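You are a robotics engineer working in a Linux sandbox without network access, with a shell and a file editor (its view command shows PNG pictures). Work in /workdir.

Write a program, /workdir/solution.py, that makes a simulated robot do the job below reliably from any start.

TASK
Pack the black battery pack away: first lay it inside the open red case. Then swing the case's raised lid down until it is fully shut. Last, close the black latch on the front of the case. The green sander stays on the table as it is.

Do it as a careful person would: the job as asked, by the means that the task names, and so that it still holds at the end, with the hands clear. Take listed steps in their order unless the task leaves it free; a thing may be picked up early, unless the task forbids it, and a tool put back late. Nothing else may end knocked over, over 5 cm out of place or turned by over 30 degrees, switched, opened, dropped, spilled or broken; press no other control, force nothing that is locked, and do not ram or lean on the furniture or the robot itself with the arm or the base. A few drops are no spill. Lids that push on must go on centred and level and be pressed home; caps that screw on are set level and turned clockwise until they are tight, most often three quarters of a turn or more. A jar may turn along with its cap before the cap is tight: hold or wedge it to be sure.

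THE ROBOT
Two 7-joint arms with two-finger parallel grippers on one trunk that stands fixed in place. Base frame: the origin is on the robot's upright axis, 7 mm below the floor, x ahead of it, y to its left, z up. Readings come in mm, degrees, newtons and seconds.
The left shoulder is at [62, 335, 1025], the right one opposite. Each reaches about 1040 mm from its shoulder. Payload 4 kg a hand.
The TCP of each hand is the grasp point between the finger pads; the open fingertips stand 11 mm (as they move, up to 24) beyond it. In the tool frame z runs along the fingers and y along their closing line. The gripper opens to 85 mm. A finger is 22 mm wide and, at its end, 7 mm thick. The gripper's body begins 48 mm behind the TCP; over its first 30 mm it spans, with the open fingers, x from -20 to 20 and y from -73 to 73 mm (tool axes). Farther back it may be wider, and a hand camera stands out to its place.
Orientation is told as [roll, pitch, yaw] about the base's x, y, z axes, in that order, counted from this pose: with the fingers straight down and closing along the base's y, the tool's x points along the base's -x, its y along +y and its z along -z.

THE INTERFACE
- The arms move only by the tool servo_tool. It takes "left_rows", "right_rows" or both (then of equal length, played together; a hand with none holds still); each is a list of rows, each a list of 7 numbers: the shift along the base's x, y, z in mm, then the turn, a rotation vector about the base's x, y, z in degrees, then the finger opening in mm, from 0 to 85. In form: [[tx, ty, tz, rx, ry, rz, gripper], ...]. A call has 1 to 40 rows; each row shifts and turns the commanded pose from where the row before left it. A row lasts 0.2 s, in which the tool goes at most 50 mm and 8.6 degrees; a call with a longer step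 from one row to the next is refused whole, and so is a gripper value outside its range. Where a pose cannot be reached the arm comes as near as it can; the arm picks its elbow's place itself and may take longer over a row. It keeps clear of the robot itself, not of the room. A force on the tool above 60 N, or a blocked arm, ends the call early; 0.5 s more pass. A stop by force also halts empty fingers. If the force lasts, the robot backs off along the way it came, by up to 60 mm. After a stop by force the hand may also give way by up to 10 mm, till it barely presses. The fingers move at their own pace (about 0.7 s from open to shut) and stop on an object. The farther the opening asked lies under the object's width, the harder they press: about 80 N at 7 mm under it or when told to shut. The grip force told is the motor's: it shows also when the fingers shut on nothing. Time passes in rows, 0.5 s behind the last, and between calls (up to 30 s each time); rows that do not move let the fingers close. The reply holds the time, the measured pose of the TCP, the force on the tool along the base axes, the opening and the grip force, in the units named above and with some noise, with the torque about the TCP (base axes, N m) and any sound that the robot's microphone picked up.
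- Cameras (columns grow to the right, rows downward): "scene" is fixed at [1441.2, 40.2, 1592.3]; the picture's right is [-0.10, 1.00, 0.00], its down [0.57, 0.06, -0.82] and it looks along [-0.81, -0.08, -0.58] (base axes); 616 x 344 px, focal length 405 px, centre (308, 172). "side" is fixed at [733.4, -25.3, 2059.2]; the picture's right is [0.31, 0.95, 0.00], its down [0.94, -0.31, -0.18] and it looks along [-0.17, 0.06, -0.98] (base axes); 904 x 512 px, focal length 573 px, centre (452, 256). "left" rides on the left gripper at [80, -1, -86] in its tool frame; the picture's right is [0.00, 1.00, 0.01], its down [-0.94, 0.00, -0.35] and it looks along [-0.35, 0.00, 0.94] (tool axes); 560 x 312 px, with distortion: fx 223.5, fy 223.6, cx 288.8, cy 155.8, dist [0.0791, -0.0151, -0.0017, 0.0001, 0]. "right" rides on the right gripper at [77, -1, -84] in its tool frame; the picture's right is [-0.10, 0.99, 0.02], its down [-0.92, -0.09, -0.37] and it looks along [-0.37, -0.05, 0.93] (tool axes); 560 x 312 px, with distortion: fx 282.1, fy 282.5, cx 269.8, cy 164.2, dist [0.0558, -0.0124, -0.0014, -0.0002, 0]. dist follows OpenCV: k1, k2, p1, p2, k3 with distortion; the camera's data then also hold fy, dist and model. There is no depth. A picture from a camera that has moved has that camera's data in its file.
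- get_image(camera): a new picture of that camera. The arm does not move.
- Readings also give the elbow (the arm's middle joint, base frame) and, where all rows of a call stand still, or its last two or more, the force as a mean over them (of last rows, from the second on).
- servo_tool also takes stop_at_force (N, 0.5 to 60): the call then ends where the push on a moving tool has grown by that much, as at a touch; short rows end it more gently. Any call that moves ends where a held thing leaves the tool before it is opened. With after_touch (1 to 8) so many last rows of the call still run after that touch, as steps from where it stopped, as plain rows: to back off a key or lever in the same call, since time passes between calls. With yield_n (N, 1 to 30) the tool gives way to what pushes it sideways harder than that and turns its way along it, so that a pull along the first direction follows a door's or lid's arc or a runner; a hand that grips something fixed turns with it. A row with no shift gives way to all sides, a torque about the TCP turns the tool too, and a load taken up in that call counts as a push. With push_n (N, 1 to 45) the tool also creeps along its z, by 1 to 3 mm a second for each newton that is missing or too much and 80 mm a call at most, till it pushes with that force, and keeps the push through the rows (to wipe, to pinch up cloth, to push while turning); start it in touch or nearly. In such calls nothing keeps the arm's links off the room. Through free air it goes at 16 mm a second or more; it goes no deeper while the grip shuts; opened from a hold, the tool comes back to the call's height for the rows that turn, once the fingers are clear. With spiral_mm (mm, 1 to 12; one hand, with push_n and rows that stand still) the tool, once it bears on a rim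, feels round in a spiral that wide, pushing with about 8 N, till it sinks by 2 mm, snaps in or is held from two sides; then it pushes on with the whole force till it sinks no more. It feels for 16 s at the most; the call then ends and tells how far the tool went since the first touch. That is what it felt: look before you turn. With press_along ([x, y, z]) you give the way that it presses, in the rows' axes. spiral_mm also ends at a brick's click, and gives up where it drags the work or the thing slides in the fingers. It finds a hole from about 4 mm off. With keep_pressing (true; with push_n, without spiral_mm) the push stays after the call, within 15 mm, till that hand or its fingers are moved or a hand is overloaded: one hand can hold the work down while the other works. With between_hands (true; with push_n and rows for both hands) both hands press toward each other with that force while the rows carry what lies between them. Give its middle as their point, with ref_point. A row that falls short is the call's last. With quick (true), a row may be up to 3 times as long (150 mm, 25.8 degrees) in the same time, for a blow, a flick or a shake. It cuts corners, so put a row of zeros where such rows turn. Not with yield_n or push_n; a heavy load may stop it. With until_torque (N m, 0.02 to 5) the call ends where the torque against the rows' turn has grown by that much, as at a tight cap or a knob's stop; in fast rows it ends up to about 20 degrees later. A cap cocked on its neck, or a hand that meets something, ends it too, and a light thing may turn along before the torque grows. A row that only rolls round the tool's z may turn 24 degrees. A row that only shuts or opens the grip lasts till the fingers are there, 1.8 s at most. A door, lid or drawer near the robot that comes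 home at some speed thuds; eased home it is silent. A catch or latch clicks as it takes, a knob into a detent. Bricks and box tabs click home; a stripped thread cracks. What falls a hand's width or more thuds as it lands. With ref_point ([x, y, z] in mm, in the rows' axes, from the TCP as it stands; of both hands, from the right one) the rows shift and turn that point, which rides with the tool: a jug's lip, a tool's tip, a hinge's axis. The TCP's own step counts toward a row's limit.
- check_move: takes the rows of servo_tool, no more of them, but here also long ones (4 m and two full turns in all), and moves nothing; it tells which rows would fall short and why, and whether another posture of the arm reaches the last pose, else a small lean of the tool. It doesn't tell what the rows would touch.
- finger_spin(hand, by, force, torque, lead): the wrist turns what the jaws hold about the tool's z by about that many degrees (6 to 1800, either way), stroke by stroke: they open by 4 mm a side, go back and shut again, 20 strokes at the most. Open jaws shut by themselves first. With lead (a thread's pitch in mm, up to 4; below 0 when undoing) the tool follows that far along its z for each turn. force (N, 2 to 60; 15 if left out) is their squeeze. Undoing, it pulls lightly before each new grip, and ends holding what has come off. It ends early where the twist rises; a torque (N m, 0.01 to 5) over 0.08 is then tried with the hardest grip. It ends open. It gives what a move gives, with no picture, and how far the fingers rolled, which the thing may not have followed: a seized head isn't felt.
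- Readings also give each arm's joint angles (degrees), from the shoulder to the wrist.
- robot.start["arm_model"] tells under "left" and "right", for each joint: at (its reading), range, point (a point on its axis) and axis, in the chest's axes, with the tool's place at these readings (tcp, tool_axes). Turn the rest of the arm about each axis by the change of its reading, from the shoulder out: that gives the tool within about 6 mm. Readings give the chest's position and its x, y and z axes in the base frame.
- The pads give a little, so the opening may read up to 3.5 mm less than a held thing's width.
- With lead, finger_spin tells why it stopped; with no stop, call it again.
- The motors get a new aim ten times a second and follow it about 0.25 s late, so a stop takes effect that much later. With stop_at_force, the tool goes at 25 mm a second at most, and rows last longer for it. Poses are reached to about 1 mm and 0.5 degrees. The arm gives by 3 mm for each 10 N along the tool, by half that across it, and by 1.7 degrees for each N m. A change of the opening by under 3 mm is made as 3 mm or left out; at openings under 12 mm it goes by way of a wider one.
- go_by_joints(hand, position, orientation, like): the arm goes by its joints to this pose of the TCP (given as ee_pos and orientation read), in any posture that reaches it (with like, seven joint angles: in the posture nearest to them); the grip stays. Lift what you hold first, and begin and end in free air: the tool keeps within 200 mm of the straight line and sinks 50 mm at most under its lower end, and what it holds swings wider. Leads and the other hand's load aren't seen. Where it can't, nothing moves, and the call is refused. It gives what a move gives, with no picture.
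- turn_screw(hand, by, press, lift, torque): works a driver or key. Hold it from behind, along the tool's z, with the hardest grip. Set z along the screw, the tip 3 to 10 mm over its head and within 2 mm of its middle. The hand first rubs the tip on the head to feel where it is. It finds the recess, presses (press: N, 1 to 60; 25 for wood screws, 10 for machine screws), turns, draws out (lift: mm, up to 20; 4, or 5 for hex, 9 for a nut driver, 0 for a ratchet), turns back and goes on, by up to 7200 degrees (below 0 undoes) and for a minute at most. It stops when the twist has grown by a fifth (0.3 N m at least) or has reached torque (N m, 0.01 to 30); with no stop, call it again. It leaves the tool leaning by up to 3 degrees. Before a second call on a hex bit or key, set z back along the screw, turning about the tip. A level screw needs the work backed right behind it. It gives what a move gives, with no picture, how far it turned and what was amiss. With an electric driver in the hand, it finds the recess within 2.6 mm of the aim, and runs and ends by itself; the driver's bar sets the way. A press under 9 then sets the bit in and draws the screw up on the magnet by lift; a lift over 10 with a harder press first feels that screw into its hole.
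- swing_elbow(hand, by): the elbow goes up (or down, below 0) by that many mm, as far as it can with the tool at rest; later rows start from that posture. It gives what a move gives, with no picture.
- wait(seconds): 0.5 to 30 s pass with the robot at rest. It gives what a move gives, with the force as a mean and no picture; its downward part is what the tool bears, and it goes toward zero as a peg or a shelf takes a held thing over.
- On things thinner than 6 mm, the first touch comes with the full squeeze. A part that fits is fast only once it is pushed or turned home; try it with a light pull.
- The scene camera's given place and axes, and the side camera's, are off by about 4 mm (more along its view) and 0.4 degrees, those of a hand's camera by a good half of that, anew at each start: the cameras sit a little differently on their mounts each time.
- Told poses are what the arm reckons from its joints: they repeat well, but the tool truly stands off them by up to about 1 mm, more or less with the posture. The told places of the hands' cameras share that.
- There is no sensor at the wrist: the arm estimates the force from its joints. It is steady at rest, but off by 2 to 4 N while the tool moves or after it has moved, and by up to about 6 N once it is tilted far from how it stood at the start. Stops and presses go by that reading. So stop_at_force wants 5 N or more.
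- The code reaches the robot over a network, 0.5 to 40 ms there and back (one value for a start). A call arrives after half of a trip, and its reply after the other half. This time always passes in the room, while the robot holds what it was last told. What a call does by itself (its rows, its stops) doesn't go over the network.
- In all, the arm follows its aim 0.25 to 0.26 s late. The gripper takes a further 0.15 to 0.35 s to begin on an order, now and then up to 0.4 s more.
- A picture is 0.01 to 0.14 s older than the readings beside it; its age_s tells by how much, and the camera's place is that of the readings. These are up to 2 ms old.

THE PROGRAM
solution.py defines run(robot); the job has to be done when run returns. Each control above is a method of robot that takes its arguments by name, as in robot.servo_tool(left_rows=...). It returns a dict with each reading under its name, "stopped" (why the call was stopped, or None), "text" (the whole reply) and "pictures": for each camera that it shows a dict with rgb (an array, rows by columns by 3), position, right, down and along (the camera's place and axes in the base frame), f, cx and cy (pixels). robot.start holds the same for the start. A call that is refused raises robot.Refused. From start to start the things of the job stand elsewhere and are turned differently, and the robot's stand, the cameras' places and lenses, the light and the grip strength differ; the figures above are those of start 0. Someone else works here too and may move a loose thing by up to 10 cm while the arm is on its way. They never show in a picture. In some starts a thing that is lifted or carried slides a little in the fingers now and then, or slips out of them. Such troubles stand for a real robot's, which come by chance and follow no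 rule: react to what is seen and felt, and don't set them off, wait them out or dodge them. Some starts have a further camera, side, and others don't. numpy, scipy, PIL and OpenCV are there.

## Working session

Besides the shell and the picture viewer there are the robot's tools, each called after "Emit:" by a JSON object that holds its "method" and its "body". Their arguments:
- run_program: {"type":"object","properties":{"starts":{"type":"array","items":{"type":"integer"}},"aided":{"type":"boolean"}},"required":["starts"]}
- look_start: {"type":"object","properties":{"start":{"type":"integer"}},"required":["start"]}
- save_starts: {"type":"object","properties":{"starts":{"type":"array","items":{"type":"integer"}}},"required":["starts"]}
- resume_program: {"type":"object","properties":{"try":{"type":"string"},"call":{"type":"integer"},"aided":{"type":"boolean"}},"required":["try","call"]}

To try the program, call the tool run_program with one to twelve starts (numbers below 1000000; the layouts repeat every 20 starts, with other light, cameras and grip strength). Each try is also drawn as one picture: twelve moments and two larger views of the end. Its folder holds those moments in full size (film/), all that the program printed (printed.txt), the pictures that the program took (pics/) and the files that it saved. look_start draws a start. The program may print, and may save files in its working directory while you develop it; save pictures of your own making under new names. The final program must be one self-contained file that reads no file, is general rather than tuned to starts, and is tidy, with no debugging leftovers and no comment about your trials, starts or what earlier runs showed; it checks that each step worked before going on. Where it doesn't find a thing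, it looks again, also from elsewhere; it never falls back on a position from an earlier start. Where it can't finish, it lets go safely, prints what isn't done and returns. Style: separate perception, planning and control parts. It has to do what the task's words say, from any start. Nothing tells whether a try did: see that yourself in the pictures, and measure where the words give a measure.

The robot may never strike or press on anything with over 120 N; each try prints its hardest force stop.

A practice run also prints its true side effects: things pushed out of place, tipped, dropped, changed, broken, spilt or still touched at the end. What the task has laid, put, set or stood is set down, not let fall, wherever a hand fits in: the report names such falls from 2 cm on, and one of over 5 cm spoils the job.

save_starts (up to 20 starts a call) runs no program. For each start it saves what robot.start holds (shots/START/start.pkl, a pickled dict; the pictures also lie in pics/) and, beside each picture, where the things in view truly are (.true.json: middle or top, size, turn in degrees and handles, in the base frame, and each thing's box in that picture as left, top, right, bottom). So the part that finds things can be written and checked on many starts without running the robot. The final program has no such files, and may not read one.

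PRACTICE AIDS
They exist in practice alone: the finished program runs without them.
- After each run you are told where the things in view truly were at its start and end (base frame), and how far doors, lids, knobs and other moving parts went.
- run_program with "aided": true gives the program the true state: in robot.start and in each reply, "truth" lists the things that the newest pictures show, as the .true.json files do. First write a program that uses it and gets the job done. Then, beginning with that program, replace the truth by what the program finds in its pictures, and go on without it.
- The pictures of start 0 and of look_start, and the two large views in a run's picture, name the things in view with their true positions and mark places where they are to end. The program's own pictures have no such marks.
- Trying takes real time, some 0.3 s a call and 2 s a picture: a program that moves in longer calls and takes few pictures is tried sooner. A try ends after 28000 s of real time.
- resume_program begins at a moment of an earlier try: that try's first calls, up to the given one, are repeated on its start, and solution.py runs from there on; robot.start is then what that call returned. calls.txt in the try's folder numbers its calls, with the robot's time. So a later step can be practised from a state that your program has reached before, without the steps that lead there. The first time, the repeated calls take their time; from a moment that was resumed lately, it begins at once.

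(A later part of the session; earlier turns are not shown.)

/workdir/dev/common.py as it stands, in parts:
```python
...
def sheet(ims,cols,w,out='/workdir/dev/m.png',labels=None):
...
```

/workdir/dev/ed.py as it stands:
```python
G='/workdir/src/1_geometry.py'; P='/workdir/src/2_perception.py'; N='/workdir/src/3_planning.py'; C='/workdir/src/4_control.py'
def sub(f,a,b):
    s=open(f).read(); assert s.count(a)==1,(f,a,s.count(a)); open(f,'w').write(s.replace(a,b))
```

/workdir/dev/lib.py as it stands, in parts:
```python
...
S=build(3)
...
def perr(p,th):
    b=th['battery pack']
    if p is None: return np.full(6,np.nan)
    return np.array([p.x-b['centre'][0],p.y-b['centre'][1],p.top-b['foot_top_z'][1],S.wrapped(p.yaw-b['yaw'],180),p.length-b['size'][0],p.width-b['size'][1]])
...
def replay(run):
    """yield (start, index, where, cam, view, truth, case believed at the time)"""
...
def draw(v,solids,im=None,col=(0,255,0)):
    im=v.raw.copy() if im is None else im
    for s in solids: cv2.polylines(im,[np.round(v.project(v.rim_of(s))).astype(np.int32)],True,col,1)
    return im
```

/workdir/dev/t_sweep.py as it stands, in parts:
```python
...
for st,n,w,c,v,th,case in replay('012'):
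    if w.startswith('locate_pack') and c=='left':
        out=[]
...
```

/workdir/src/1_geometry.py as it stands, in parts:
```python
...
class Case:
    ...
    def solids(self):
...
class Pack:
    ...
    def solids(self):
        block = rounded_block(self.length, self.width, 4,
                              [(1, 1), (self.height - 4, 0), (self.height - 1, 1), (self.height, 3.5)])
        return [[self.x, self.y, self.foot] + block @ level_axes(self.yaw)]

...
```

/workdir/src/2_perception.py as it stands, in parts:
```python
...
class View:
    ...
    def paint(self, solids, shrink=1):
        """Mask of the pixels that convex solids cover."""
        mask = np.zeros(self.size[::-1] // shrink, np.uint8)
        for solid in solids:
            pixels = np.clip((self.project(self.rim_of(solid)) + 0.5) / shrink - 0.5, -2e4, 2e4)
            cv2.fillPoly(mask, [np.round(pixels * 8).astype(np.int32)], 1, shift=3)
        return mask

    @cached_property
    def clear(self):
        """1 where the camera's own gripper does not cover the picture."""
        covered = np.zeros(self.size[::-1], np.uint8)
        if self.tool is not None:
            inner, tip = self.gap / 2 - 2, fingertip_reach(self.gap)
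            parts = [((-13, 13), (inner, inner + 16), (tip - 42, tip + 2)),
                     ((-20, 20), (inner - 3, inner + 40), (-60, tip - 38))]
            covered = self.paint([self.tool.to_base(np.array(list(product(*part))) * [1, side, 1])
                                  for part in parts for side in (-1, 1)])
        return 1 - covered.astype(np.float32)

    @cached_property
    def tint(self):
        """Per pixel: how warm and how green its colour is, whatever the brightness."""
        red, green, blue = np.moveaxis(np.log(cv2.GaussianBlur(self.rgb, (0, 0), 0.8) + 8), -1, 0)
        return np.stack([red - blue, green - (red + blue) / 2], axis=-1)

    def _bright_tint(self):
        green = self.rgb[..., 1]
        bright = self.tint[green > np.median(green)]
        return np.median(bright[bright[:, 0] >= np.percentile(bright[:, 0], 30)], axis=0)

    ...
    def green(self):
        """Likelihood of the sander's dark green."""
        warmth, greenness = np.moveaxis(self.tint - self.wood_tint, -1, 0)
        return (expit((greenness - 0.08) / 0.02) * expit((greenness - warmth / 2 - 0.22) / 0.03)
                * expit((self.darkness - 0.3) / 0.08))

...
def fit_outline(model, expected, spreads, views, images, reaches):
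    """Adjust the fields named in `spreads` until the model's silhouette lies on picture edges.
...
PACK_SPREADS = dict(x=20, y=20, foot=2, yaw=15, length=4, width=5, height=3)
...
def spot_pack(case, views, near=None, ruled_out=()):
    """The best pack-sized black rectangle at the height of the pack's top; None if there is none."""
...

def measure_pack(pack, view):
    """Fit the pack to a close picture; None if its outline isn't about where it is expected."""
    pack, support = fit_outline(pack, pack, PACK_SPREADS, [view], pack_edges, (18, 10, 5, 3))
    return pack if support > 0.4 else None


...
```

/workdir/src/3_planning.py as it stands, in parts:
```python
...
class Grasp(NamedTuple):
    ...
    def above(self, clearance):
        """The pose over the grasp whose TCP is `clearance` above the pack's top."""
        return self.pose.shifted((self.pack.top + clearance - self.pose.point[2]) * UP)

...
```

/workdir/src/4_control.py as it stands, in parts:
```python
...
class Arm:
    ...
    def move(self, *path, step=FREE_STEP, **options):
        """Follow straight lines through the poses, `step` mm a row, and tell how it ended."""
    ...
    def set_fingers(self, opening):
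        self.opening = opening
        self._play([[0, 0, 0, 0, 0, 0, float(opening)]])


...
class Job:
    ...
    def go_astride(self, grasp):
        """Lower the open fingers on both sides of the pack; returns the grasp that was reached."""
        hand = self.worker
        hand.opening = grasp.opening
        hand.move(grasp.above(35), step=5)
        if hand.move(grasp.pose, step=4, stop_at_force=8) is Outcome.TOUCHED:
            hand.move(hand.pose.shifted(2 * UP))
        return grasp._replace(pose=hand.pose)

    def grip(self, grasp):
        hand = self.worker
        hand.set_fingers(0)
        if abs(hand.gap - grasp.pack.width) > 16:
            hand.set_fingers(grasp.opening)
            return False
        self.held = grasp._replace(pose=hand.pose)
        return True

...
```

View /workdir/dev/m.png

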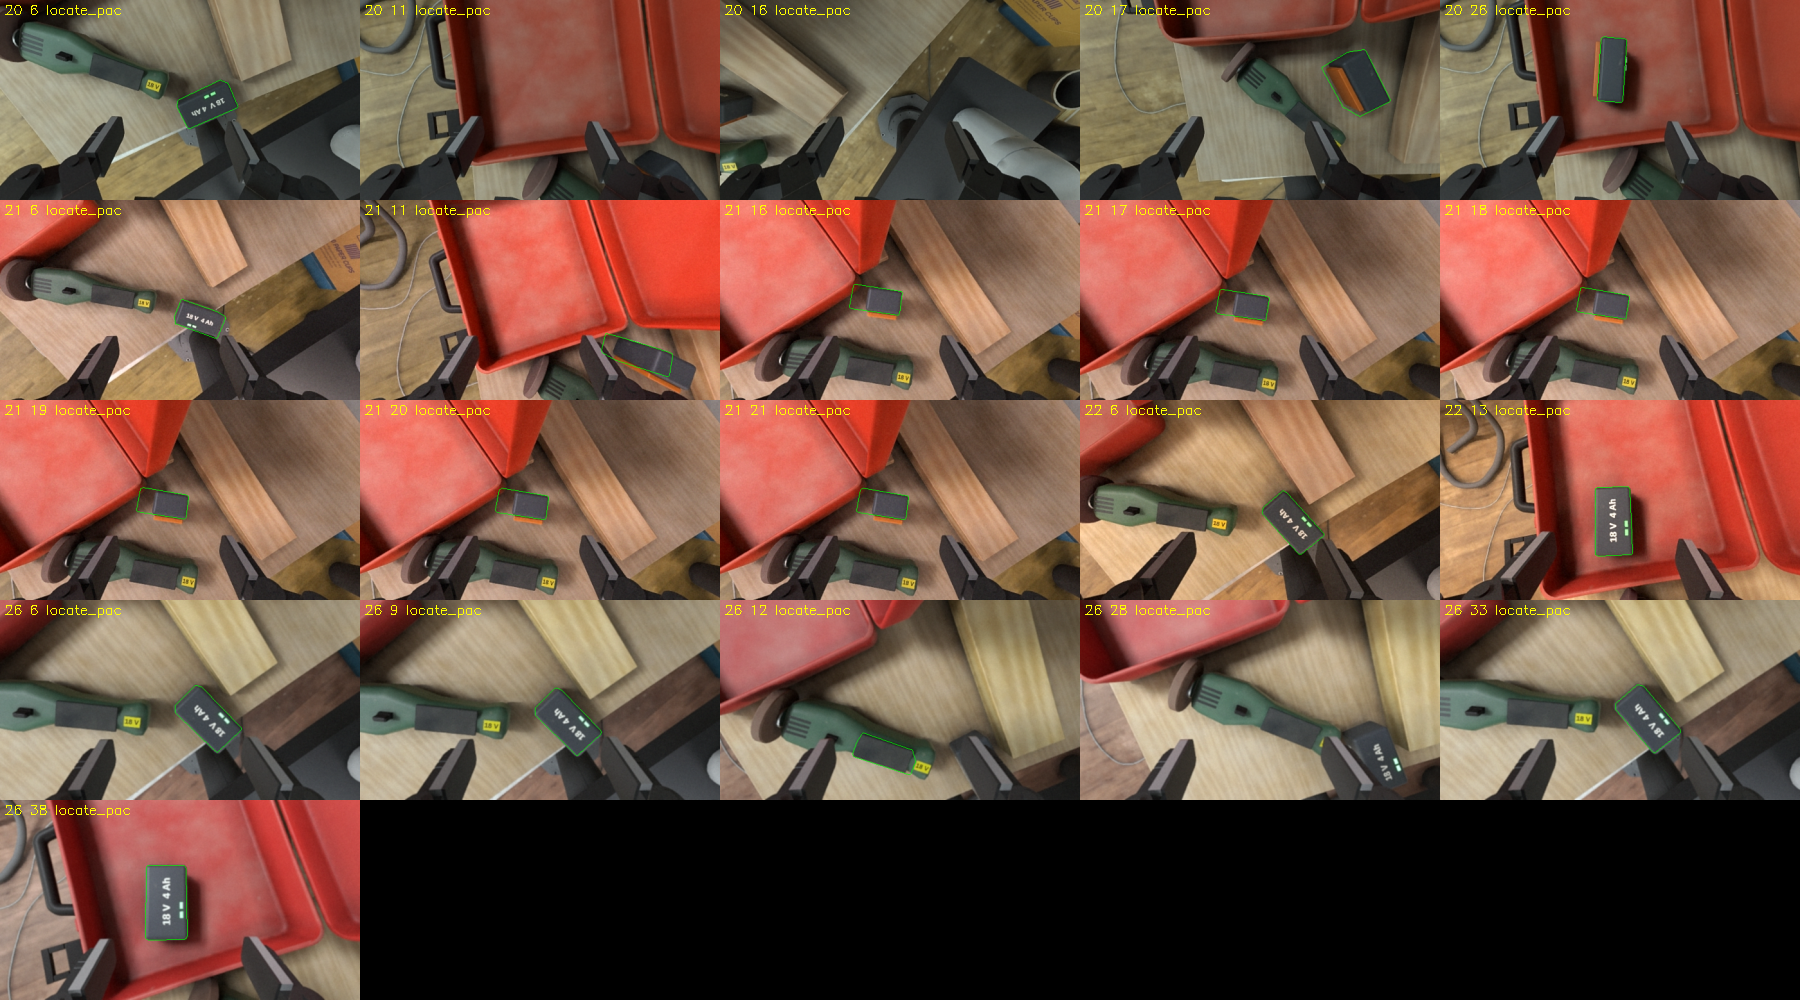

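```bash
cd /workdir/dev; cat > t_fp.py <<'E'
from lib import *
from dataclasses import replace
from multiprocessing import Pool
def feats(case,v,g):
    p,sup=S.fit_outline(g,g,S.PACK_SPREADS,[v],S.pack_edges,(18,10,5,3))
    ins=v.paint(p.solids()); ar=(v.paint(replace(p,length=p.length+16,width=p.width+16).solids())-ins)==1
    m=lambda im,k:(im*v.clear*k).sum()/((v.clear*k).sum()+1)
    return p,[sup,p.length/g.length,p.width/g.width,m(v.black,ins),m(v.green,ins),m(v.black,ar),m(v.green,ar),(ins*v.clear).sum()/(ins.sum()+1)]
def work(run):
    out=[]
    for st,n,w,c,v,th,case in replay(run):
        if c!='left' or not(w.startswith('locate_pack') or w.startswith('hover')) or 'battery pack' not in th: continue
        t=np.array(th['battery pack']['centre']); ruled=[]
        for k in range(3):
            g=S.spot_pack(case,[v],ruled_out=ruled)
            if g is None: break
            ruled.append(g.centre); p,f=feats(case,v,g)
            if f[0]>0.3: out.append((run,st,n,np.linalg.norm((p.centre-t)[:2])<20,f,draw(v,p.solids())))
    return out
if __name__=='__main__':
    R=sum(Pool(4).map(work,['008','011','012','013']),[])
    np.set_printoptions(precision=2)
    T=np.array([r[4] for r in R if r[3]]); print(len(T),'sup L W blk grn blkA grnA vis'); print(np.percentile(T,[0,2,10,50,90,98,100],axis=0))
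    F=[r for r in R if not r[3]]
    for r in F: print(r[:3],np.array(r[4]))
    F=[r for r in F if r[4][0]>0.4]
    sheet([r[5] for r in F[:30]],6,300,labels=[r[:3] for r in F[:30]])
E
OMP_NUM_THREADS=1 python t_fp.py
```

```text
90 sup L W blk grn blkA grnA vis
[[0.37 0.94 0.73 0.62 0.   0.   0.   0.76]
 [0.52 0.95 0.76 0.64 0.   0.   0.   0.92]
 [0.68 0.97 0.87 0.79 0.   0.   0.   0.99]
 [0.94 0.98 0.97 0.85 0.02 0.03 0.   1.  ]
 [1.   1.   0.99 0.89 0.04 0.23 0.01 1.  ]
 [1.   1.04 1.   0.89 0.04 0.28 0.02 1.  ]
 [1.   1.05 1.01 0.9  0.04 0.3  0.09 1.  ]]
('008', 23, 6) [0.31 0.93 0.77 0.68 0.12 0.06 0.54 0.83]
('008', 23, 7) [0.45 1.   0.95 0.5  0.23 0.04 0.13 1.  ]
('008', 23, 11) [0.37 1.   0.94 0.46 0.   0.11 0.01 1.  ]
('008', 25, 6) [0.91 0.88 0.73 0.9  0.04 0.07 0.24 1.  ]
('008', 25, 7) [0.42 1.   0.86 0.84 0.   0.33 0.   0.67]
('008', 25, 11) [0.68 0.9  0.78 0.53 0.   0.07 0.   0.58]
('008', 33, 6) [0.38 1.01 0.99 0.83 0.   0.56 0.03 0.99]
('008', 33, 6) [0.67 0.91 0.66 0.79 0.13 0.02 0.31 1.  ]
('008', 33, 7) [0.87 0.88 0.76 0.84 0.08 0.04 0.21 1.  ]
('011', 40, 6) [0.79 0.99 0.64 0.82 0.11 0.12 0.31 1.  ]
('011', 41, 6) [0.72 1.   0.69 0.75 0.11 0.08 0.2  1.  ]
('011', 41, 6) [0.38 1.   1.03 0.83 0.01 0.54 0.03 0.92]
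('011', 41, 7) [0.4  0.95 1.02 0.82 0.   0.3  0.01 0.75]
('011', 45, 6) [0.44 0.97 1.11 0.64 0.17 0.12 0.03 1.  ]
('011', 45, 6) [0.93 0.95 0.73 0.87 0.04 0.15 0.12 1.  ]
('011', 45, 11) [0.39 1.   0.95 0.48 0.   0.12 0.01 1.  ]
('011', 46, 6) [0.75 0.91 0.57 0.84 0.07 0.16 0.39 0.98]
('011', 53, 6) [0.46 1.   1.07 0.84 0.02 0.53 0.02 0.99]
('011', 53, 6) [0.89 0.94 0.62 0.82 0.12 0.07 0.42 1.  ]
('011', 53, 7) [0.82 0.95 0.73 0.78 0.08 0.08 0.2  1.  ]
('011', 53, 7) [0.33 0.94 1.02 0.73 0.   0.49 0.   0.69]
('011', 53, 9) [0.8  1.   1.   0.8  0.1  0.08 0.33 0.51]
('011', 53, 11) [0.79 1.   1.   0.79 0.1  0.08 0.34 0.48]
('011', 53, 11) [0.4  0.91 1.2  0.7  0.   0.4  0.   0.61]
('011', 55, 6) [0.81 0.96 0.58 0.8  0.13 0.08 0.4  1.  ]
('011', 55, 6) [0.54 1.   0.97 0.87 0.01 0.45 0.06 0.96]
('011', 55, 7) [0.69 1.01 0.65 0.77 0.07 0.06 0.29 1.  ]
('011', 55, 8) [0.84 0.94 0.76 0.81 0.06 0.06 0.19 1.  ]
('011', 55, 10) [0.71 0.94 0.73 0.77 0.15 0.06 0.24 1.  ]
('011', 55, 10) [0.51 1.01 0.97 0.76 0.04 0.44 0.   1.  ]
('011', 55, 11) [0.81 0.97 0.75 0.79 0.07 0.06 0.21 1.  ]
('011', 57, 6) [0.64 1.   0.94 0.76 0.   0.41 0.   1.  ]
('011', 57, 6) [0.62 1.01 0.94 0.87 0.   0.33 0.   0.94]
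('011', 57, 7) [0.56 1.01 0.78 0.69 0.   0.18 0.   0.5 ]
('011', 57, 7) [0.63 1.   0.99 0.84 0.01 0.23 0.05 1.  ]
('011', 57, 9) [0.72 1.   0.95 0.74 0.   0.47 0.   1.  ]
('011', 57, 9) [0.66 1.   0.96 0.88 0.   0.32 0.   0.92]
('011', 57, 10) [0.55 1.01 0.82 0.72 0.   0.18 0.   0.53]
('011', 57, 14) [0.38 1.   0.94 0.44 0.01 0.09 0.02 1.  ]
('011', 59, 6) [0.72 0.95 0.53 0.74 0.13 0.05 0.46 1.  ]
('011', 59, 7) [0.4  1.   0.8  0.6  0.   0.2  0.   0.67]
('011', 59, 8) [0.52 0.96 0.92 0.65 0.   0.2  0.   0.69]
('012', 39, 18) [0.42 1.   1.11 0.76 0.14 0.18 0.03 1.  ]
('012', 39, 18) [0.47 1.   0.81 0.85 0.08 0.31 0.05 0.99]
('012', 39, 28) [0.69 1.01 0.8  0.76 0.21 0.28 0.14 1.  ]
('012', 39, 28) [0.46 0.97 1.12 0.63 0.23 0.15 0.06 1.  ]
('012', 39, 33) [0.85 0.93 0.74 0.88 0.06 0.18 0.13 1.  ]
('012', 39, 33) [0.45 0.96 1.13 0.62 0.18 0.13 0.02 1.  ]
('012', 39, 34) [0.32 1.   0.99 0.54 0.   0.59 0.   1.  ]
('012', 46, 28) [0.35 1.02 1.05 0.49 0.34 0.22 0.34 1.  ]
('012', 46, 33) [0.96 0.89 0.69 0.88 0.03 0.09 0.28 1.  ]
('013', 20, 6) [0.81 0.95 0.64 0.79 0.13 0.05 0.37 1.  ]
('013', 20, 7) [0.49 0.92 1.23 0.74 0.   0.46 0.   0.94]
('013', 20, 16) [0.35 0.98 0.85 0.73 0.   0.32 0.   1.  ]
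('013', 20, 16) [0.31 1.   0.91 0.35 0.   0.01 0.   1.  ]
('013', 20, 17) [0.65 1.   0.82 0.74 0.12 0.06 0.14 0.41]
('013', 20, 18) [0.42 1.   1.   0.52 0.19 0.03 0.27 0.57]
('013', 20, 20) [0.72 1.   0.97 0.58 0.23 0.03 0.25 0.81]
('013', 20, 22) [0.69 1.   0.97 0.57 0.23 0.03 0.24 0.81]
('013', 21, 6) [0.71 0.97 0.65 0.77 0.15 0.09 0.32 1.  ]
('013', 21, 6) [0.52 1.   1.04 0.92 0.   0.54 0.02 0.94]
('013', 21, 16) [0.81 0.97 0.5  0.86 0.1  0.05 0.47 1.  ]
('013', 21, 17) [0.78 0.96 0.5  0.87 0.1  0.04 0.47 1.  ]
('013', 21, 18) [0.83 0.97 0.5  0.86 0.1  0.05 0.48 1.  ]
('013', 21, 19) [0.86 0.97 0.5  0.86 0.11 0.05 0.45 1.  ]
('013', 21, 20) [0.78 0.96 0.49 0.87 0.09 0.04 0.47 1.  ]
('013', 21, 21) [0.81 0.95 0.5  0.87 0.09 0.04 0.5  1.  ]
('013', 22, 6) [0.45 0.99 0.64 0.71 0.19 0.05 0.52 0.88]
('013', 22, 6) [0.51 1.   0.9  0.79 0.   0.25 0.   1.  ]
('013', 22, 7) [0.35 1.   0.98 0.49 0.   0.14 0.02 1.  ]
('013', 22, 13) [0.36 1.   0.95 0.45 0.   0.14 0.02 1.  ]
('013', 23, 6) [0.31 0.94 0.57 0.78 0.13 0.07 0.57 0.9 ]
('013', 23, 7) [0.3  1.   0.96 0.78 0.01 0.24 0.04 1.  ]
('013', 23, 7) [0.48 1.   0.94 0.52 0.23 0.04 0.14 1.  ]
('013', 23, 11) [0.37 1.   0.94 0.46 0.   0.11 0.01 1.  ]
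('013', 23, 16) [0.37 1.   0.94 0.46 0.   0.1  0.02 1.  ]
('013', 24, 6) [0.67 0.89 0.71 0.79 0.12 0.03 0.3  1.  ]
('013', 25, 6) [0.89 0.9  0.73 0.91 0.05 0.07 0.26 1.  ]
('013', 25, 7) [0.51 1.01 0.92 0.78 0.   0.4  0.   0.73]
('013', 25, 7) [0.63 1.   0.99 0.82 0.01 0.28 0.   1.  ]
('013', 25, 11) [0.38 1.   0.96 0.49 0.   0.13 0.   1.  ]
('013', 26, 6) [0.39 1.06 0.94 0.61 0.02 0.36 0.   1.  ]
('013', 26, 6) [0.75 0.92 0.57 0.85 0.09 0.11 0.45 1.  ]
('013', 26, 9) [0.72 0.92 0.57 0.85 0.09 0.12 0.51 0.96]
('013', 26, 12) [0.89 0.98 0.46 0.88 0.08 0.02 0.51 1.  ]
('013', 26, 13) [0.68 0.93 1.   0.69 0.02 0.03 0.39 0.97]
('013', 26, 14) [0.97 0.94 0.75 0.92 0.01 0.03 0.32 1.  ]
('013', 26, 15) [0.99 1.   0.74 0.91 0.01 0.02 0.18 1.  ]
('013', 26, 16) [1.   0.94 0.75 0.91 0.01 0.03 0.3  1.  ]
('013', 26, 18) [1.   0.94 0.76 0.91 0.01 0.02 0.24 1.  ]
('013', 26, 20) [1.   0.94 0.75 0.91 0.01 0.03 0.24 1.  ]
('013', 26, 22) [0.89 1.   0.75 0.92 0.01 0.04 0.21 1.  ]
('013', 26, 23) [1.   0.94 0.75 0.91 0.01 0.04 0.29 1.  ]
('013', 26, 24) [0.89 1.   0.75 0.92 0.01 0.05 0.21 1.  ]
('013', 26, 25) [1.   0.94 0.75 0.92 0.01 0.04 0.29 1.  ]
('013', 26, 26) [0.89 1.   0.74 0.91 0.01 0.05 0.21 1.  ]
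('013', 26, 27) [1.   0.94 0.75 0.91 0.01 0.04 0.29 1.  ]
('013', 26, 28) [0.34 1.   1.   0.52 0.02 0.04 0.04 0.74]
('013', 26, 28) [0.93 1.   0.6  0.89 0.08 0.06 0.4  0.88]
('013', 26, 33) [0.31 1.   1.04 0.78 0.   0.51 0.   0.95]
('013', 26, 33) [0.77 0.91 0.58 0.86 0.09 0.1  0.42 1.  ]
('013', 26, 34) [0.66 1.   0.99 0.87 0.02 0.28 0.   1.  ]
('013', 26, 34) [0.4  1.   0.84 0.66 0.12 0.05 0.17 1.  ]
('013', 26, 38) [0.44 1.   0.95 0.52 0.01 0.11 0.   1.  ]
('013', 27, 6) [0.73 0.99 1.   0.96 0.   0.22 0.   0.89]
('013', 27, 6) [0.32 1.   1.02 0.24 0.01 0.37 0.05 1.  ]
('013', 27, 7) [0.41 1.   0.94 0.6  0.21 0.03 0.11 1.  ]
```

View /workdir/dev/m.png

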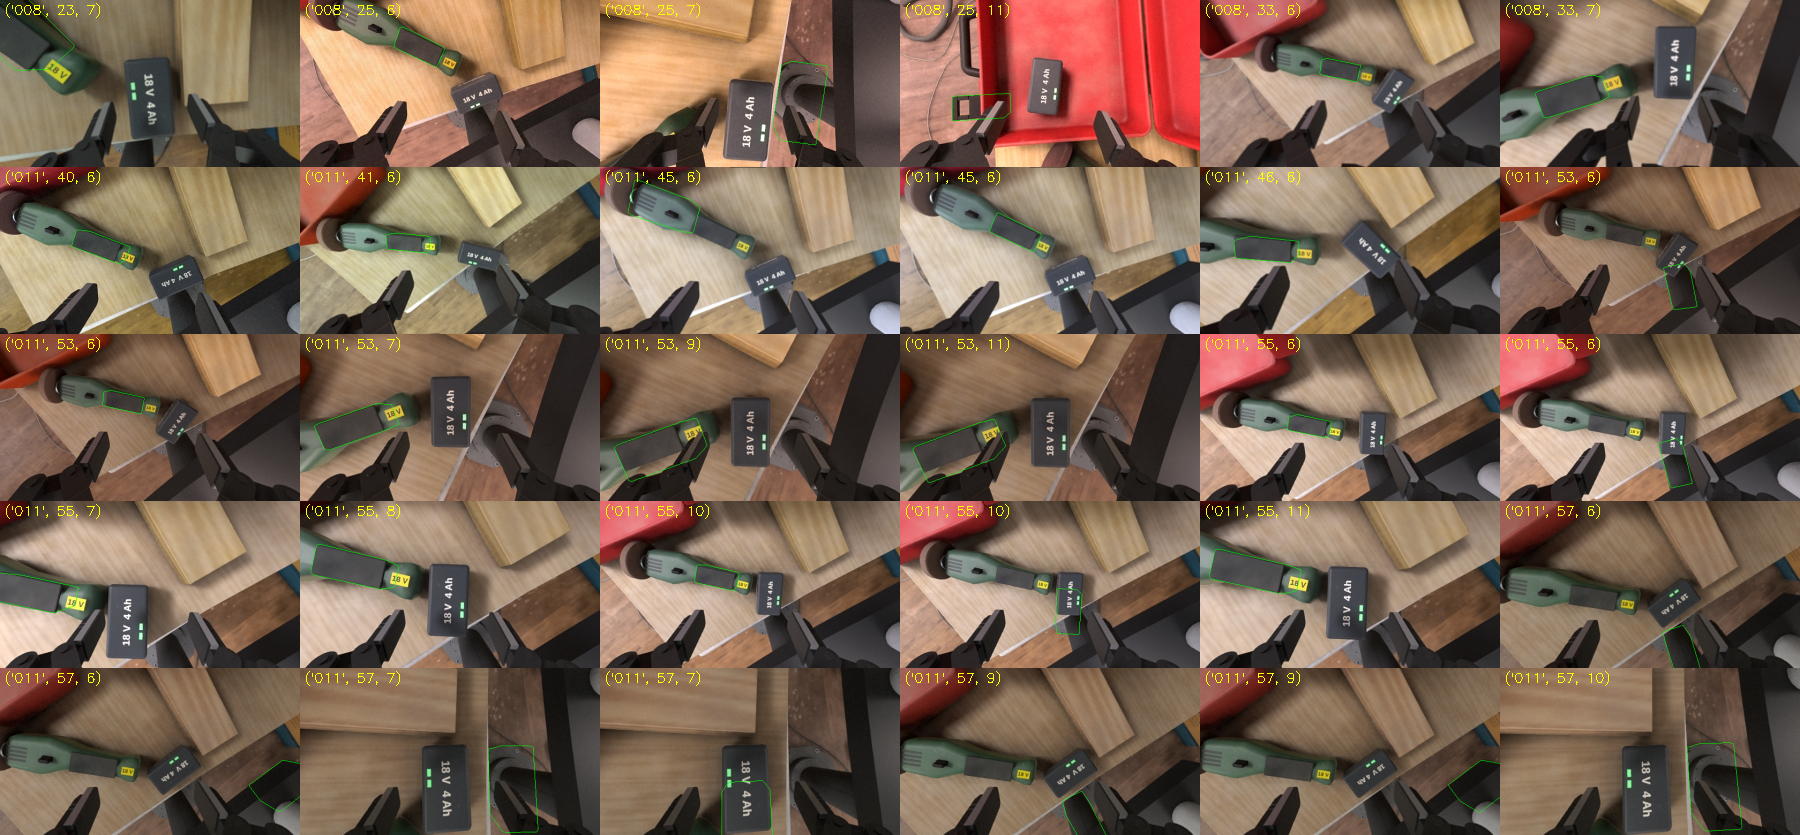

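```bash
cd /workdir/dev; python - <<'E'
from ed import *
sub(P,'''    @cached_property
    def black(self):
        """Likelihood of black plastic: dark, and neither warm like shaded wood nor green."""
        cool = expit((self.wood_tint[0] - 0.19 - self.tint[..., 0]) / 0.04)
        return cool * expit((self.darkness - 0.35) / 0.08) * (1 - self.green)
''','''    @cached_property
    def cool(self):
        """Likelihood of a colour that is less warm than the wood's."""
        return expit((self.wood_tint[0] - 0.19 - self.tint[..., 0]) / 0.04)

    @cached_property
    def black(self):
        """Likelihood of black plastic: dark, and neither warm like shaded wood nor green."""
        return self.cool * expit((self.darkness - 0.35) / 0.08) * (1 - self.green)

    def mean_over(self, image, mask):
        """An image's mean over the part of a mask that the gripper doesn't cover."""
        weights = self.clear * mask
        return (image * weights).sum() / (weights.sum() + 1)
''')
s=open(P).read(); a=s.index('def measure_pack')
s=s[:a]+'''def band_around(view, pack, lengthwise, crosswise):
    """Mask of the pixels just outside the pack's outline."""
    larger = replace(pack, length=pack.length + 2 * lengthwise, width=pack.width + 2 * crosswise)
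    return view.paint(larger.solids()) > view.paint(pack.solids())


def lettered_share(view, pack):
    """The share of the middle of the pack's top that is covered by white print."""
    top = view.paint([replace(pack, length=0.8 * pack.length, width=0.7 * pack.width).solids()[0][-16:]])
    return view.mean_over(view.cool * (view.darkness < view.mean_over(view.darkness, top * view.black) - 0.6), top)


def measure_pack(guess, view):
    """Fit the pack to a close picture; None if what is there isn't the pack.

    The sander's grip and the robot's stand are black too. The pack is known by the print on its
    top or, if it lies on another face, by a whole outline with no green round it.
    """
    pack, support = fit_outline(guess, guess, PACK_SPREADS, [view], pack_edges, (18, 10, 5, 3))
    if support > 0.4 and lettered_share(view, pack) > 0.04:
        return pack
    return pack if support > 0.8 and view.mean_over(view.green, band_around(view, pack, 8, 8)) < 0.08 else None


def find_pack_near(case, view, place):
    """The pack, measured in a close picture of the given place; None if it isn't there."""
    ruled_out = []
    while len(ruled_out) < 3 and (guess := spot_pack(case, [view], place, ruled_out)):
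        pack = measure_pack(guess, view)
        if pack:
            return pack
        ruled_out.append(guess.centre)
    return None


def shows_pack(view, pack):
    """Whether the picture is black where it should show the pack, and not all around it."""
    inside = view.mean_over(view.black, view.paint(pack.solids()))
    return inside > max(0.5, view.mean_over(view.black, band_around(view, pack, 25, 8)) + 0.2)


'''
open(P,'w').write(s)
sub(C,'''        hand.opening = grasp.opening
        hand.move(grasp.above(35), step=5)
''','''        hand.set_fingers(grasp.opening)
''')
s=open('t_fp.py').read()
s=s.replace("(ins*v.clear).sum()/(ins.sum()+1)]","S.lettered_share(v,p),float(S.measure_pack(g,v) is not None)]")
s=s.replace("    for r in F: print(r[:3],np.array(r[4]))\n    F=[r for r in F if r[4][0]>0.4]","    F=[r for r in F if r[4][-1] or r[4][-2]>0.025]+[r for r in R if r[3] and r[4][-2]<0.09]\n    for r in F: print(r[:4],np.array(r[4]))")
open('t_fp.py','w').write(s)
E
python --version; OMP_NUM_THREADS=1 python t_fp.py
```

```text
Python 3.13.15
90 sup L W blk grn blkA grnA vis
[[0.37 0.94 0.73 0.62 0.   0.   0.   0.   0.  ]
 [0.52 0.95 0.76 0.64 0.   0.   0.   0.   0.  ]
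 [0.68 0.97 0.87 0.79 0.   0.   0.   0.   0.9 ]
 [0.94 0.98 0.97 0.85 0.02 0.03 0.   0.12 1.  ]
 [1.   1.   0.99 0.89 0.04 0.23 0.01 0.15 1.  ]
 [1.   1.04 1.   0.89 0.04 0.28 0.02 0.15 1.  ]
 [1.   1.05 1.01 0.9  0.04 0.3  0.09 0.17 1.  ]]
('008', 23, 11, np.False_) [0.37 1.   0.94 0.46 0.   0.11 0.01 0.05 0.  ]
('008', 25, 7, np.False_) [0.42 1.   0.86 0.84 0.   0.33 0.   0.05 1.  ]
('008', 25, 11, np.False_) [0.68 0.9  0.78 0.53 0.   0.07 0.   0.26 1.  ]
('011', 41, 6, np.False_) [0.38 1.   1.03 0.83 0.01 0.54 0.03 0.03 0.  ]
('011', 45, 11, np.False_) [0.39 1.   0.95 0.48 0.   0.12 0.01 0.05 0.  ]
('011', 53, 7, np.False_) [0.33 0.94 1.02 0.73 0.   0.49 0.   0.18 0.  ]
('011', 53, 11, np.False_) [0.4  0.91 1.2  0.7  0.   0.4  0.   0.19 0.  ]
('011', 55, 10, np.False_) [0.51 1.01 0.97 0.76 0.04 0.44 0.   0.1  1.  ]
('011', 57, 7, np.False_) [0.63 1.   0.99 0.84 0.01 0.23 0.05 0.08 1.  ]
('011', 57, 14, np.False_) [0.38 1.   0.94 0.44 0.01 0.09 0.02 0.05 0.  ]
('012', 46, 28, np.False_) [0.35 1.02 1.05 0.49 0.34 0.22 0.34 0.09 0.  ]
('013', 22, 7, np.False_) [0.35 1.   0.98 0.49 0.   0.14 0.02 0.05 0.  ]
('013', 22, 13, np.False_) [0.36 1.   0.95 0.45 0.   0.14 0.02 0.04 0.  ]
('013', 23, 7, np.False_) [0.3  1.   0.96 0.78 0.01 0.24 0.04 0.07 0.  ]
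('013', 23, 11, np.False_) [0.37 1.   0.94 0.46 0.   0.11 0.01 0.05 0.  ]
('013', 23, 16, np.False_) [0.37 1.   0.94 0.46 0.   0.1  0.02 0.05 0.  ]
('013', 25, 7, np.False_) [0.63 1.   0.99 0.82 0.01 0.28 0.   0.09 1.  ]
('013', 25, 11, np.False_) [0.38 1.   0.96 0.49 0.   0.13 0.   0.03 0.  ]
('013', 26, 6, np.False_) [0.39 1.06 0.94 0.61 0.02 0.36 0.   0.12 0.  ]
('013', 26, 28, np.False_) [0.34 1.   1.   0.52 0.02 0.04 0.04 0.07 0.  ]
('013', 26, 34, np.False_) [0.66 1.   0.99 0.87 0.02 0.28 0.   0.09 1.  ]
('013', 26, 38, np.False_) [0.44 1.   0.95 0.52 0.01 0.11 0.   0.05 1.  ]
('008', 25, 11, np.True_) [1.   0.98 0.96 0.88 0.   0.   0.   0.07 1.  ]
('013', 20, 17, np.True_) [0.73 1.02 0.98 0.62 0.   0.07 0.   0.   0.  ]
('013', 20, 18, np.True_) [0.9  1.04 0.76 0.85 0.01 0.01 0.01 0.   1.  ]
('013', 20, 20, np.True_) [0.94 1.05 0.76 0.88 0.01 0.01 0.01 0.   1.  ]
('013', 20, 22, np.True_) [0.93 1.05 0.76 0.88 0.01 0.01 0.01 0.   1.  ]
('013', 20, 26, np.True_) [0.98 1.01 0.73 0.87 0.01 0.   0.02 0.   1.  ]
('013', 21, 11, np.True_) [0.54 1.   0.79 0.84 0.01 0.2  0.01 0.   0.  ]
('013', 21, 16, np.True_) [0.68 0.98 0.87 0.64 0.   0.02 0.   0.   0.  ]
('013', 21, 17, np.True_) [0.65 0.99 0.86 0.63 0.   0.02 0.   0.   0.  ]
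('013', 21, 18, np.True_) [0.65 0.99 0.87 0.64 0.   0.02 0.   0.   0.  ]
('013', 21, 19, np.True_) [0.68 0.98 0.87 0.64 0.   0.02 0.   0.   0.  ]
('013', 21, 20, np.True_) [0.65 0.99 0.86 0.64 0.   0.02 0.   0.   0.  ]
('013', 21, 21, np.True_) [0.7  0.97 0.87 0.66 0.   0.03 0.   0.   0.  ]
('013', 25, 11, np.True_) [1.   0.99 0.96 0.87 0.   0.   0.   0.08 1.  ]
```

View /workdir/dev/m.png

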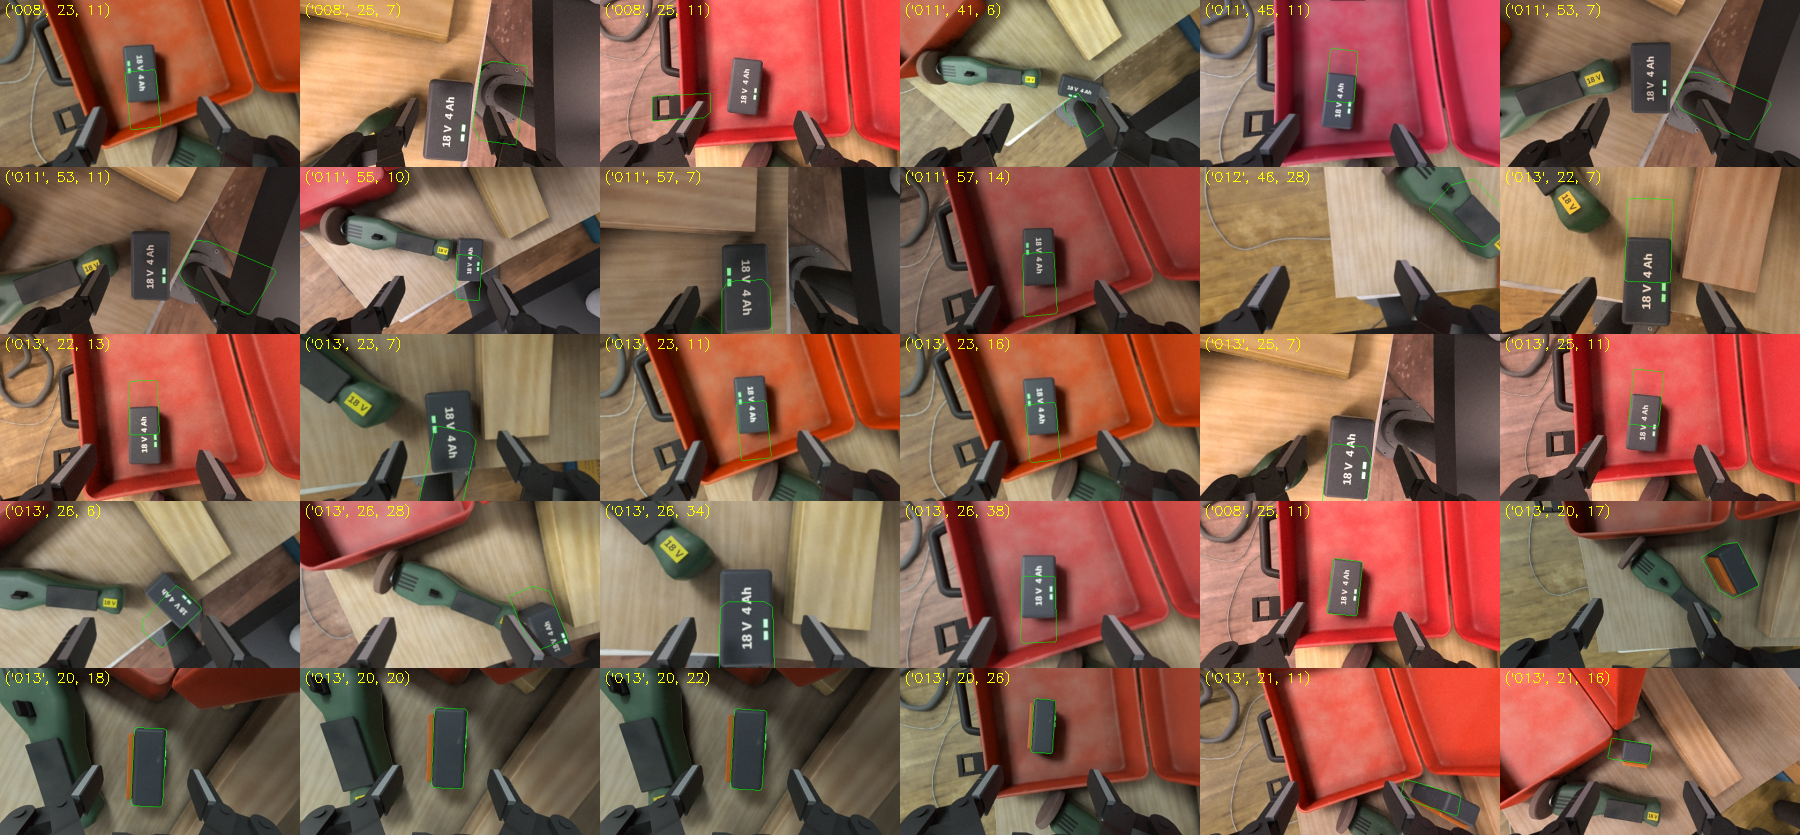

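```bash
cd /workdir/dev; python - <<'E'
from ed import *
sub(P,'''    top or, if it lies on another face, by a whole outline with no green round it.
    """
    pack, support = fit_outline(guess, guess, PACK_SPREADS, [view], pack_edges, (18, 10, 5, 3))
    if support > 0.4 and lettered_share(view, pack) > 0.04:
        return pack
    return pack if support > 0.8 and view.mean_over(view.green, band_around(view, pack, 8, 8)) < 0.08 else None
''','''    top or, if it lies on another face, by a whole outline with nothing green or black round it.
    """
    pack, support = fit_outline(guess, guess, PACK_SPREADS, [view], pack_edges, (18, 10, 5, 3))
    if support < 0.45 or view.mean_over(view.black, view.paint(pack.solids())) < 0.57:
        return None
    stands_alone = support > 0.7 and view.mean_over(view.green + view.black, band_around(view, pack, 8, 8)) < 0.12
    return pack if stands_alone or lettered_share(view, pack) > 0.04 else None
''')
s=open('t_fp.py').read()
s=s.replace("F=[r for r in F if r[4][-1] or r[4][-2]>0.025]+[r for r in R if r[3] and r[4][-2]<0.09]","F=[r for r in F if r[4][-1]]+[r for r in R if r[3] and (r[4][0]<0.75 or not r[4][-1] or 0.01<r[4][-2]<0.1)]")
open('t_fp.py','w').write(s)
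E
OMP_NUM_THREADS=1 python t_fp.py
cat > t_all.py <<'E'
from lib import *
from multiprocessing import Pool
# every close picture of every recorded run must still give the pack that was logged
def work(run):
    out=[]
    for st,n,w,c,v,th,case in replay(run):
        if c!='left' or not(w.startswith('locate_pack') or w.startswith('hover')): continue
        g=S.spot_pack(case,[v]); 
        if g is None: out.append((run,st,n,'nospot')); continue
        p,sup=S.fit_outline(g,g,S.PACK_SPREADS,[v],S.pack_edges,(18,10,5,3))
        out.append((run,st,n,round(sup,2),round(float(S.lettered_share(v,p)),3),round(float(v.mean_over(v.black,v.paint(p.solids()))),2),S.measure_pack(g,v) is not None))
    return out
R=sum(Pool(4).map(work,['007','009']),[])
print(len(R))
for r in R:
    if len(r)<5 or r[3]<0.75 or r[4]<0.09 or r[5]<0.75 or not r[6]: print(r)
E
OMP_NUM_THREADS=1 python t_all.py
```

```text
90 sup L W blk grn blkA grnA vis
[[0.37 0.94 0.73 0.62 0.   0.   0.   0.   0.  ]
 [0.52 0.95 0.76 0.64 0.   0.   0.   0.   0.  ]
 [0.68 0.97 0.87 0.79 0.   0.   0.   0.   1.  ]
 [0.94 0.98 0.97 0.85 0.02 0.03 0.   0.12 1.  ]
 [1.   1.   0.99 0.89 0.04 0.23 0.01 0.15 1.  ]
 [1.   1.04 1.   0.89 0.04 0.28 0.02 0.15 1.  ]
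 [1.   1.05 1.01 0.9  0.04 0.3  0.09 0.17 1.  ]]
('011', 55, 10, np.False_) [0.51 1.01 0.97 0.76 0.04 0.44 0.   0.1  1.  ]
('011', 57, 7, np.False_) [0.63 1.   0.99 0.84 0.01 0.23 0.05 0.08 1.  ]
('013', 25, 7, np.False_) [0.63 1.   0.99 0.82 0.01 0.28 0.   0.09 1.  ]
('013', 26, 34, np.False_) [0.66 1.   0.99 0.87 0.02 0.28 0.   0.09 1.  ]
('008', 25, 6, np.True_) [0.61 0.99 0.91 0.88 0.01 0.28 0.02 0.13 1.  ]
('008', 25, 7, np.True_) [0.98 0.98 0.99 0.89 0.01 0.06 0.   0.1  1.  ]
('008', 25, 11, np.True_) [1.   0.98 0.96 0.88 0.   0.   0.   0.07 1.  ]
('011', 45, 6, np.True_) [0.69 0.99 0.88 0.86 0.01 0.27 0.   0.15 1.  ]
('011', 53, 6, np.True_) [0.73 0.98 0.94 0.84 0.03 0.16 0.01 0.15 1.  ]
('011', 55, 8, np.True_) [0.91 0.99 0.99 0.86 0.03 0.1  0.   0.1  1.  ]
('011', 55, 11, np.True_) [0.87 0.99 0.99 0.86 0.03 0.1  0.   0.1  1.  ]
('011', 55, 15, np.True_) [1.   0.98 0.95 0.82 0.03 0.   0.   0.09 1.  ]
('012', 39, 18, np.True_) [0.47 1.   0.95 0.79 0.04 0.06 0.01 0.15 1.  ]
('012', 39, 28, np.True_) [0.37 0.99 0.92 0.76 0.02 0.09 0.09 0.11 0.  ]
('013', 20, 17, np.True_) [0.73 1.02 0.98 0.62 0.   0.07 0.   0.   1.  ]
('013', 21, 11, np.True_) [0.54 1.   0.79 0.84 0.01 0.2  0.01 0.   0.  ]
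('013', 21, 16, np.True_) [0.68 0.98 0.87 0.64 0.   0.02 0.   0.   0.  ]
('013', 21, 17, np.True_) [0.65 0.99 0.86 0.63 0.   0.02 0.   0.   0.  ]
('013', 21, 18, np.True_) [0.65 0.99 0.87 0.64 0.   0.02 0.   0.   0.  ]
('013', 21, 19, np.True_) [0.68 0.98 0.87 0.64 0.   0.02 0.   0.   0.  ]
('013', 21, 20, np.True_) [0.65 0.99 0.86 0.64 0.   0.02 0.   0.   0.  ]
('013', 21, 21, np.True_) [0.7  0.97 0.87 0.66 0.   0.03 0.   0.   0.  ]
('013', 25, 6, np.True_) [0.65 0.99 0.91 0.88 0.   0.29 0.02 0.13 1.  ]
('013', 25, 7, np.True_) [0.97 0.99 1.   0.88 0.01 0.09 0.   0.1  1.  ]
('013', 25, 11, np.True_) [1.   0.99 0.96 0.87 0.   0.   0.   0.08 1.  ]
('013', 27, 11, np.True_) [1.   0.99 0.96 0.85 0.01 0.   0.   0.1  1.  ]
36
('009', 30, 6, np.float64(0.62), 0.152, 0.85, True)
('009', 31, 6, np.float64(0.52), 0.065, 0.73, True)
```

```bash
cd /workdir/dev; python -c "
from lib import *
ims=[];lab=[]
for run in ('008','009','011','013'):
  seen=set()
  for st,n,w,c,v,th,case in replay(run):
    if c=='left' and w.startswith('locate_pack') and st not in seen:
        seen.add(st)
        g=S.spot_pack(case,[v]); p=S.measure_pack(g,v)
        ims.append(draw(v,p.solids() if p else []));lab.append(f'{run} {st} {n}')
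sheet(ims,6,300,labels=lab)
"
```

```text
(no output)
```

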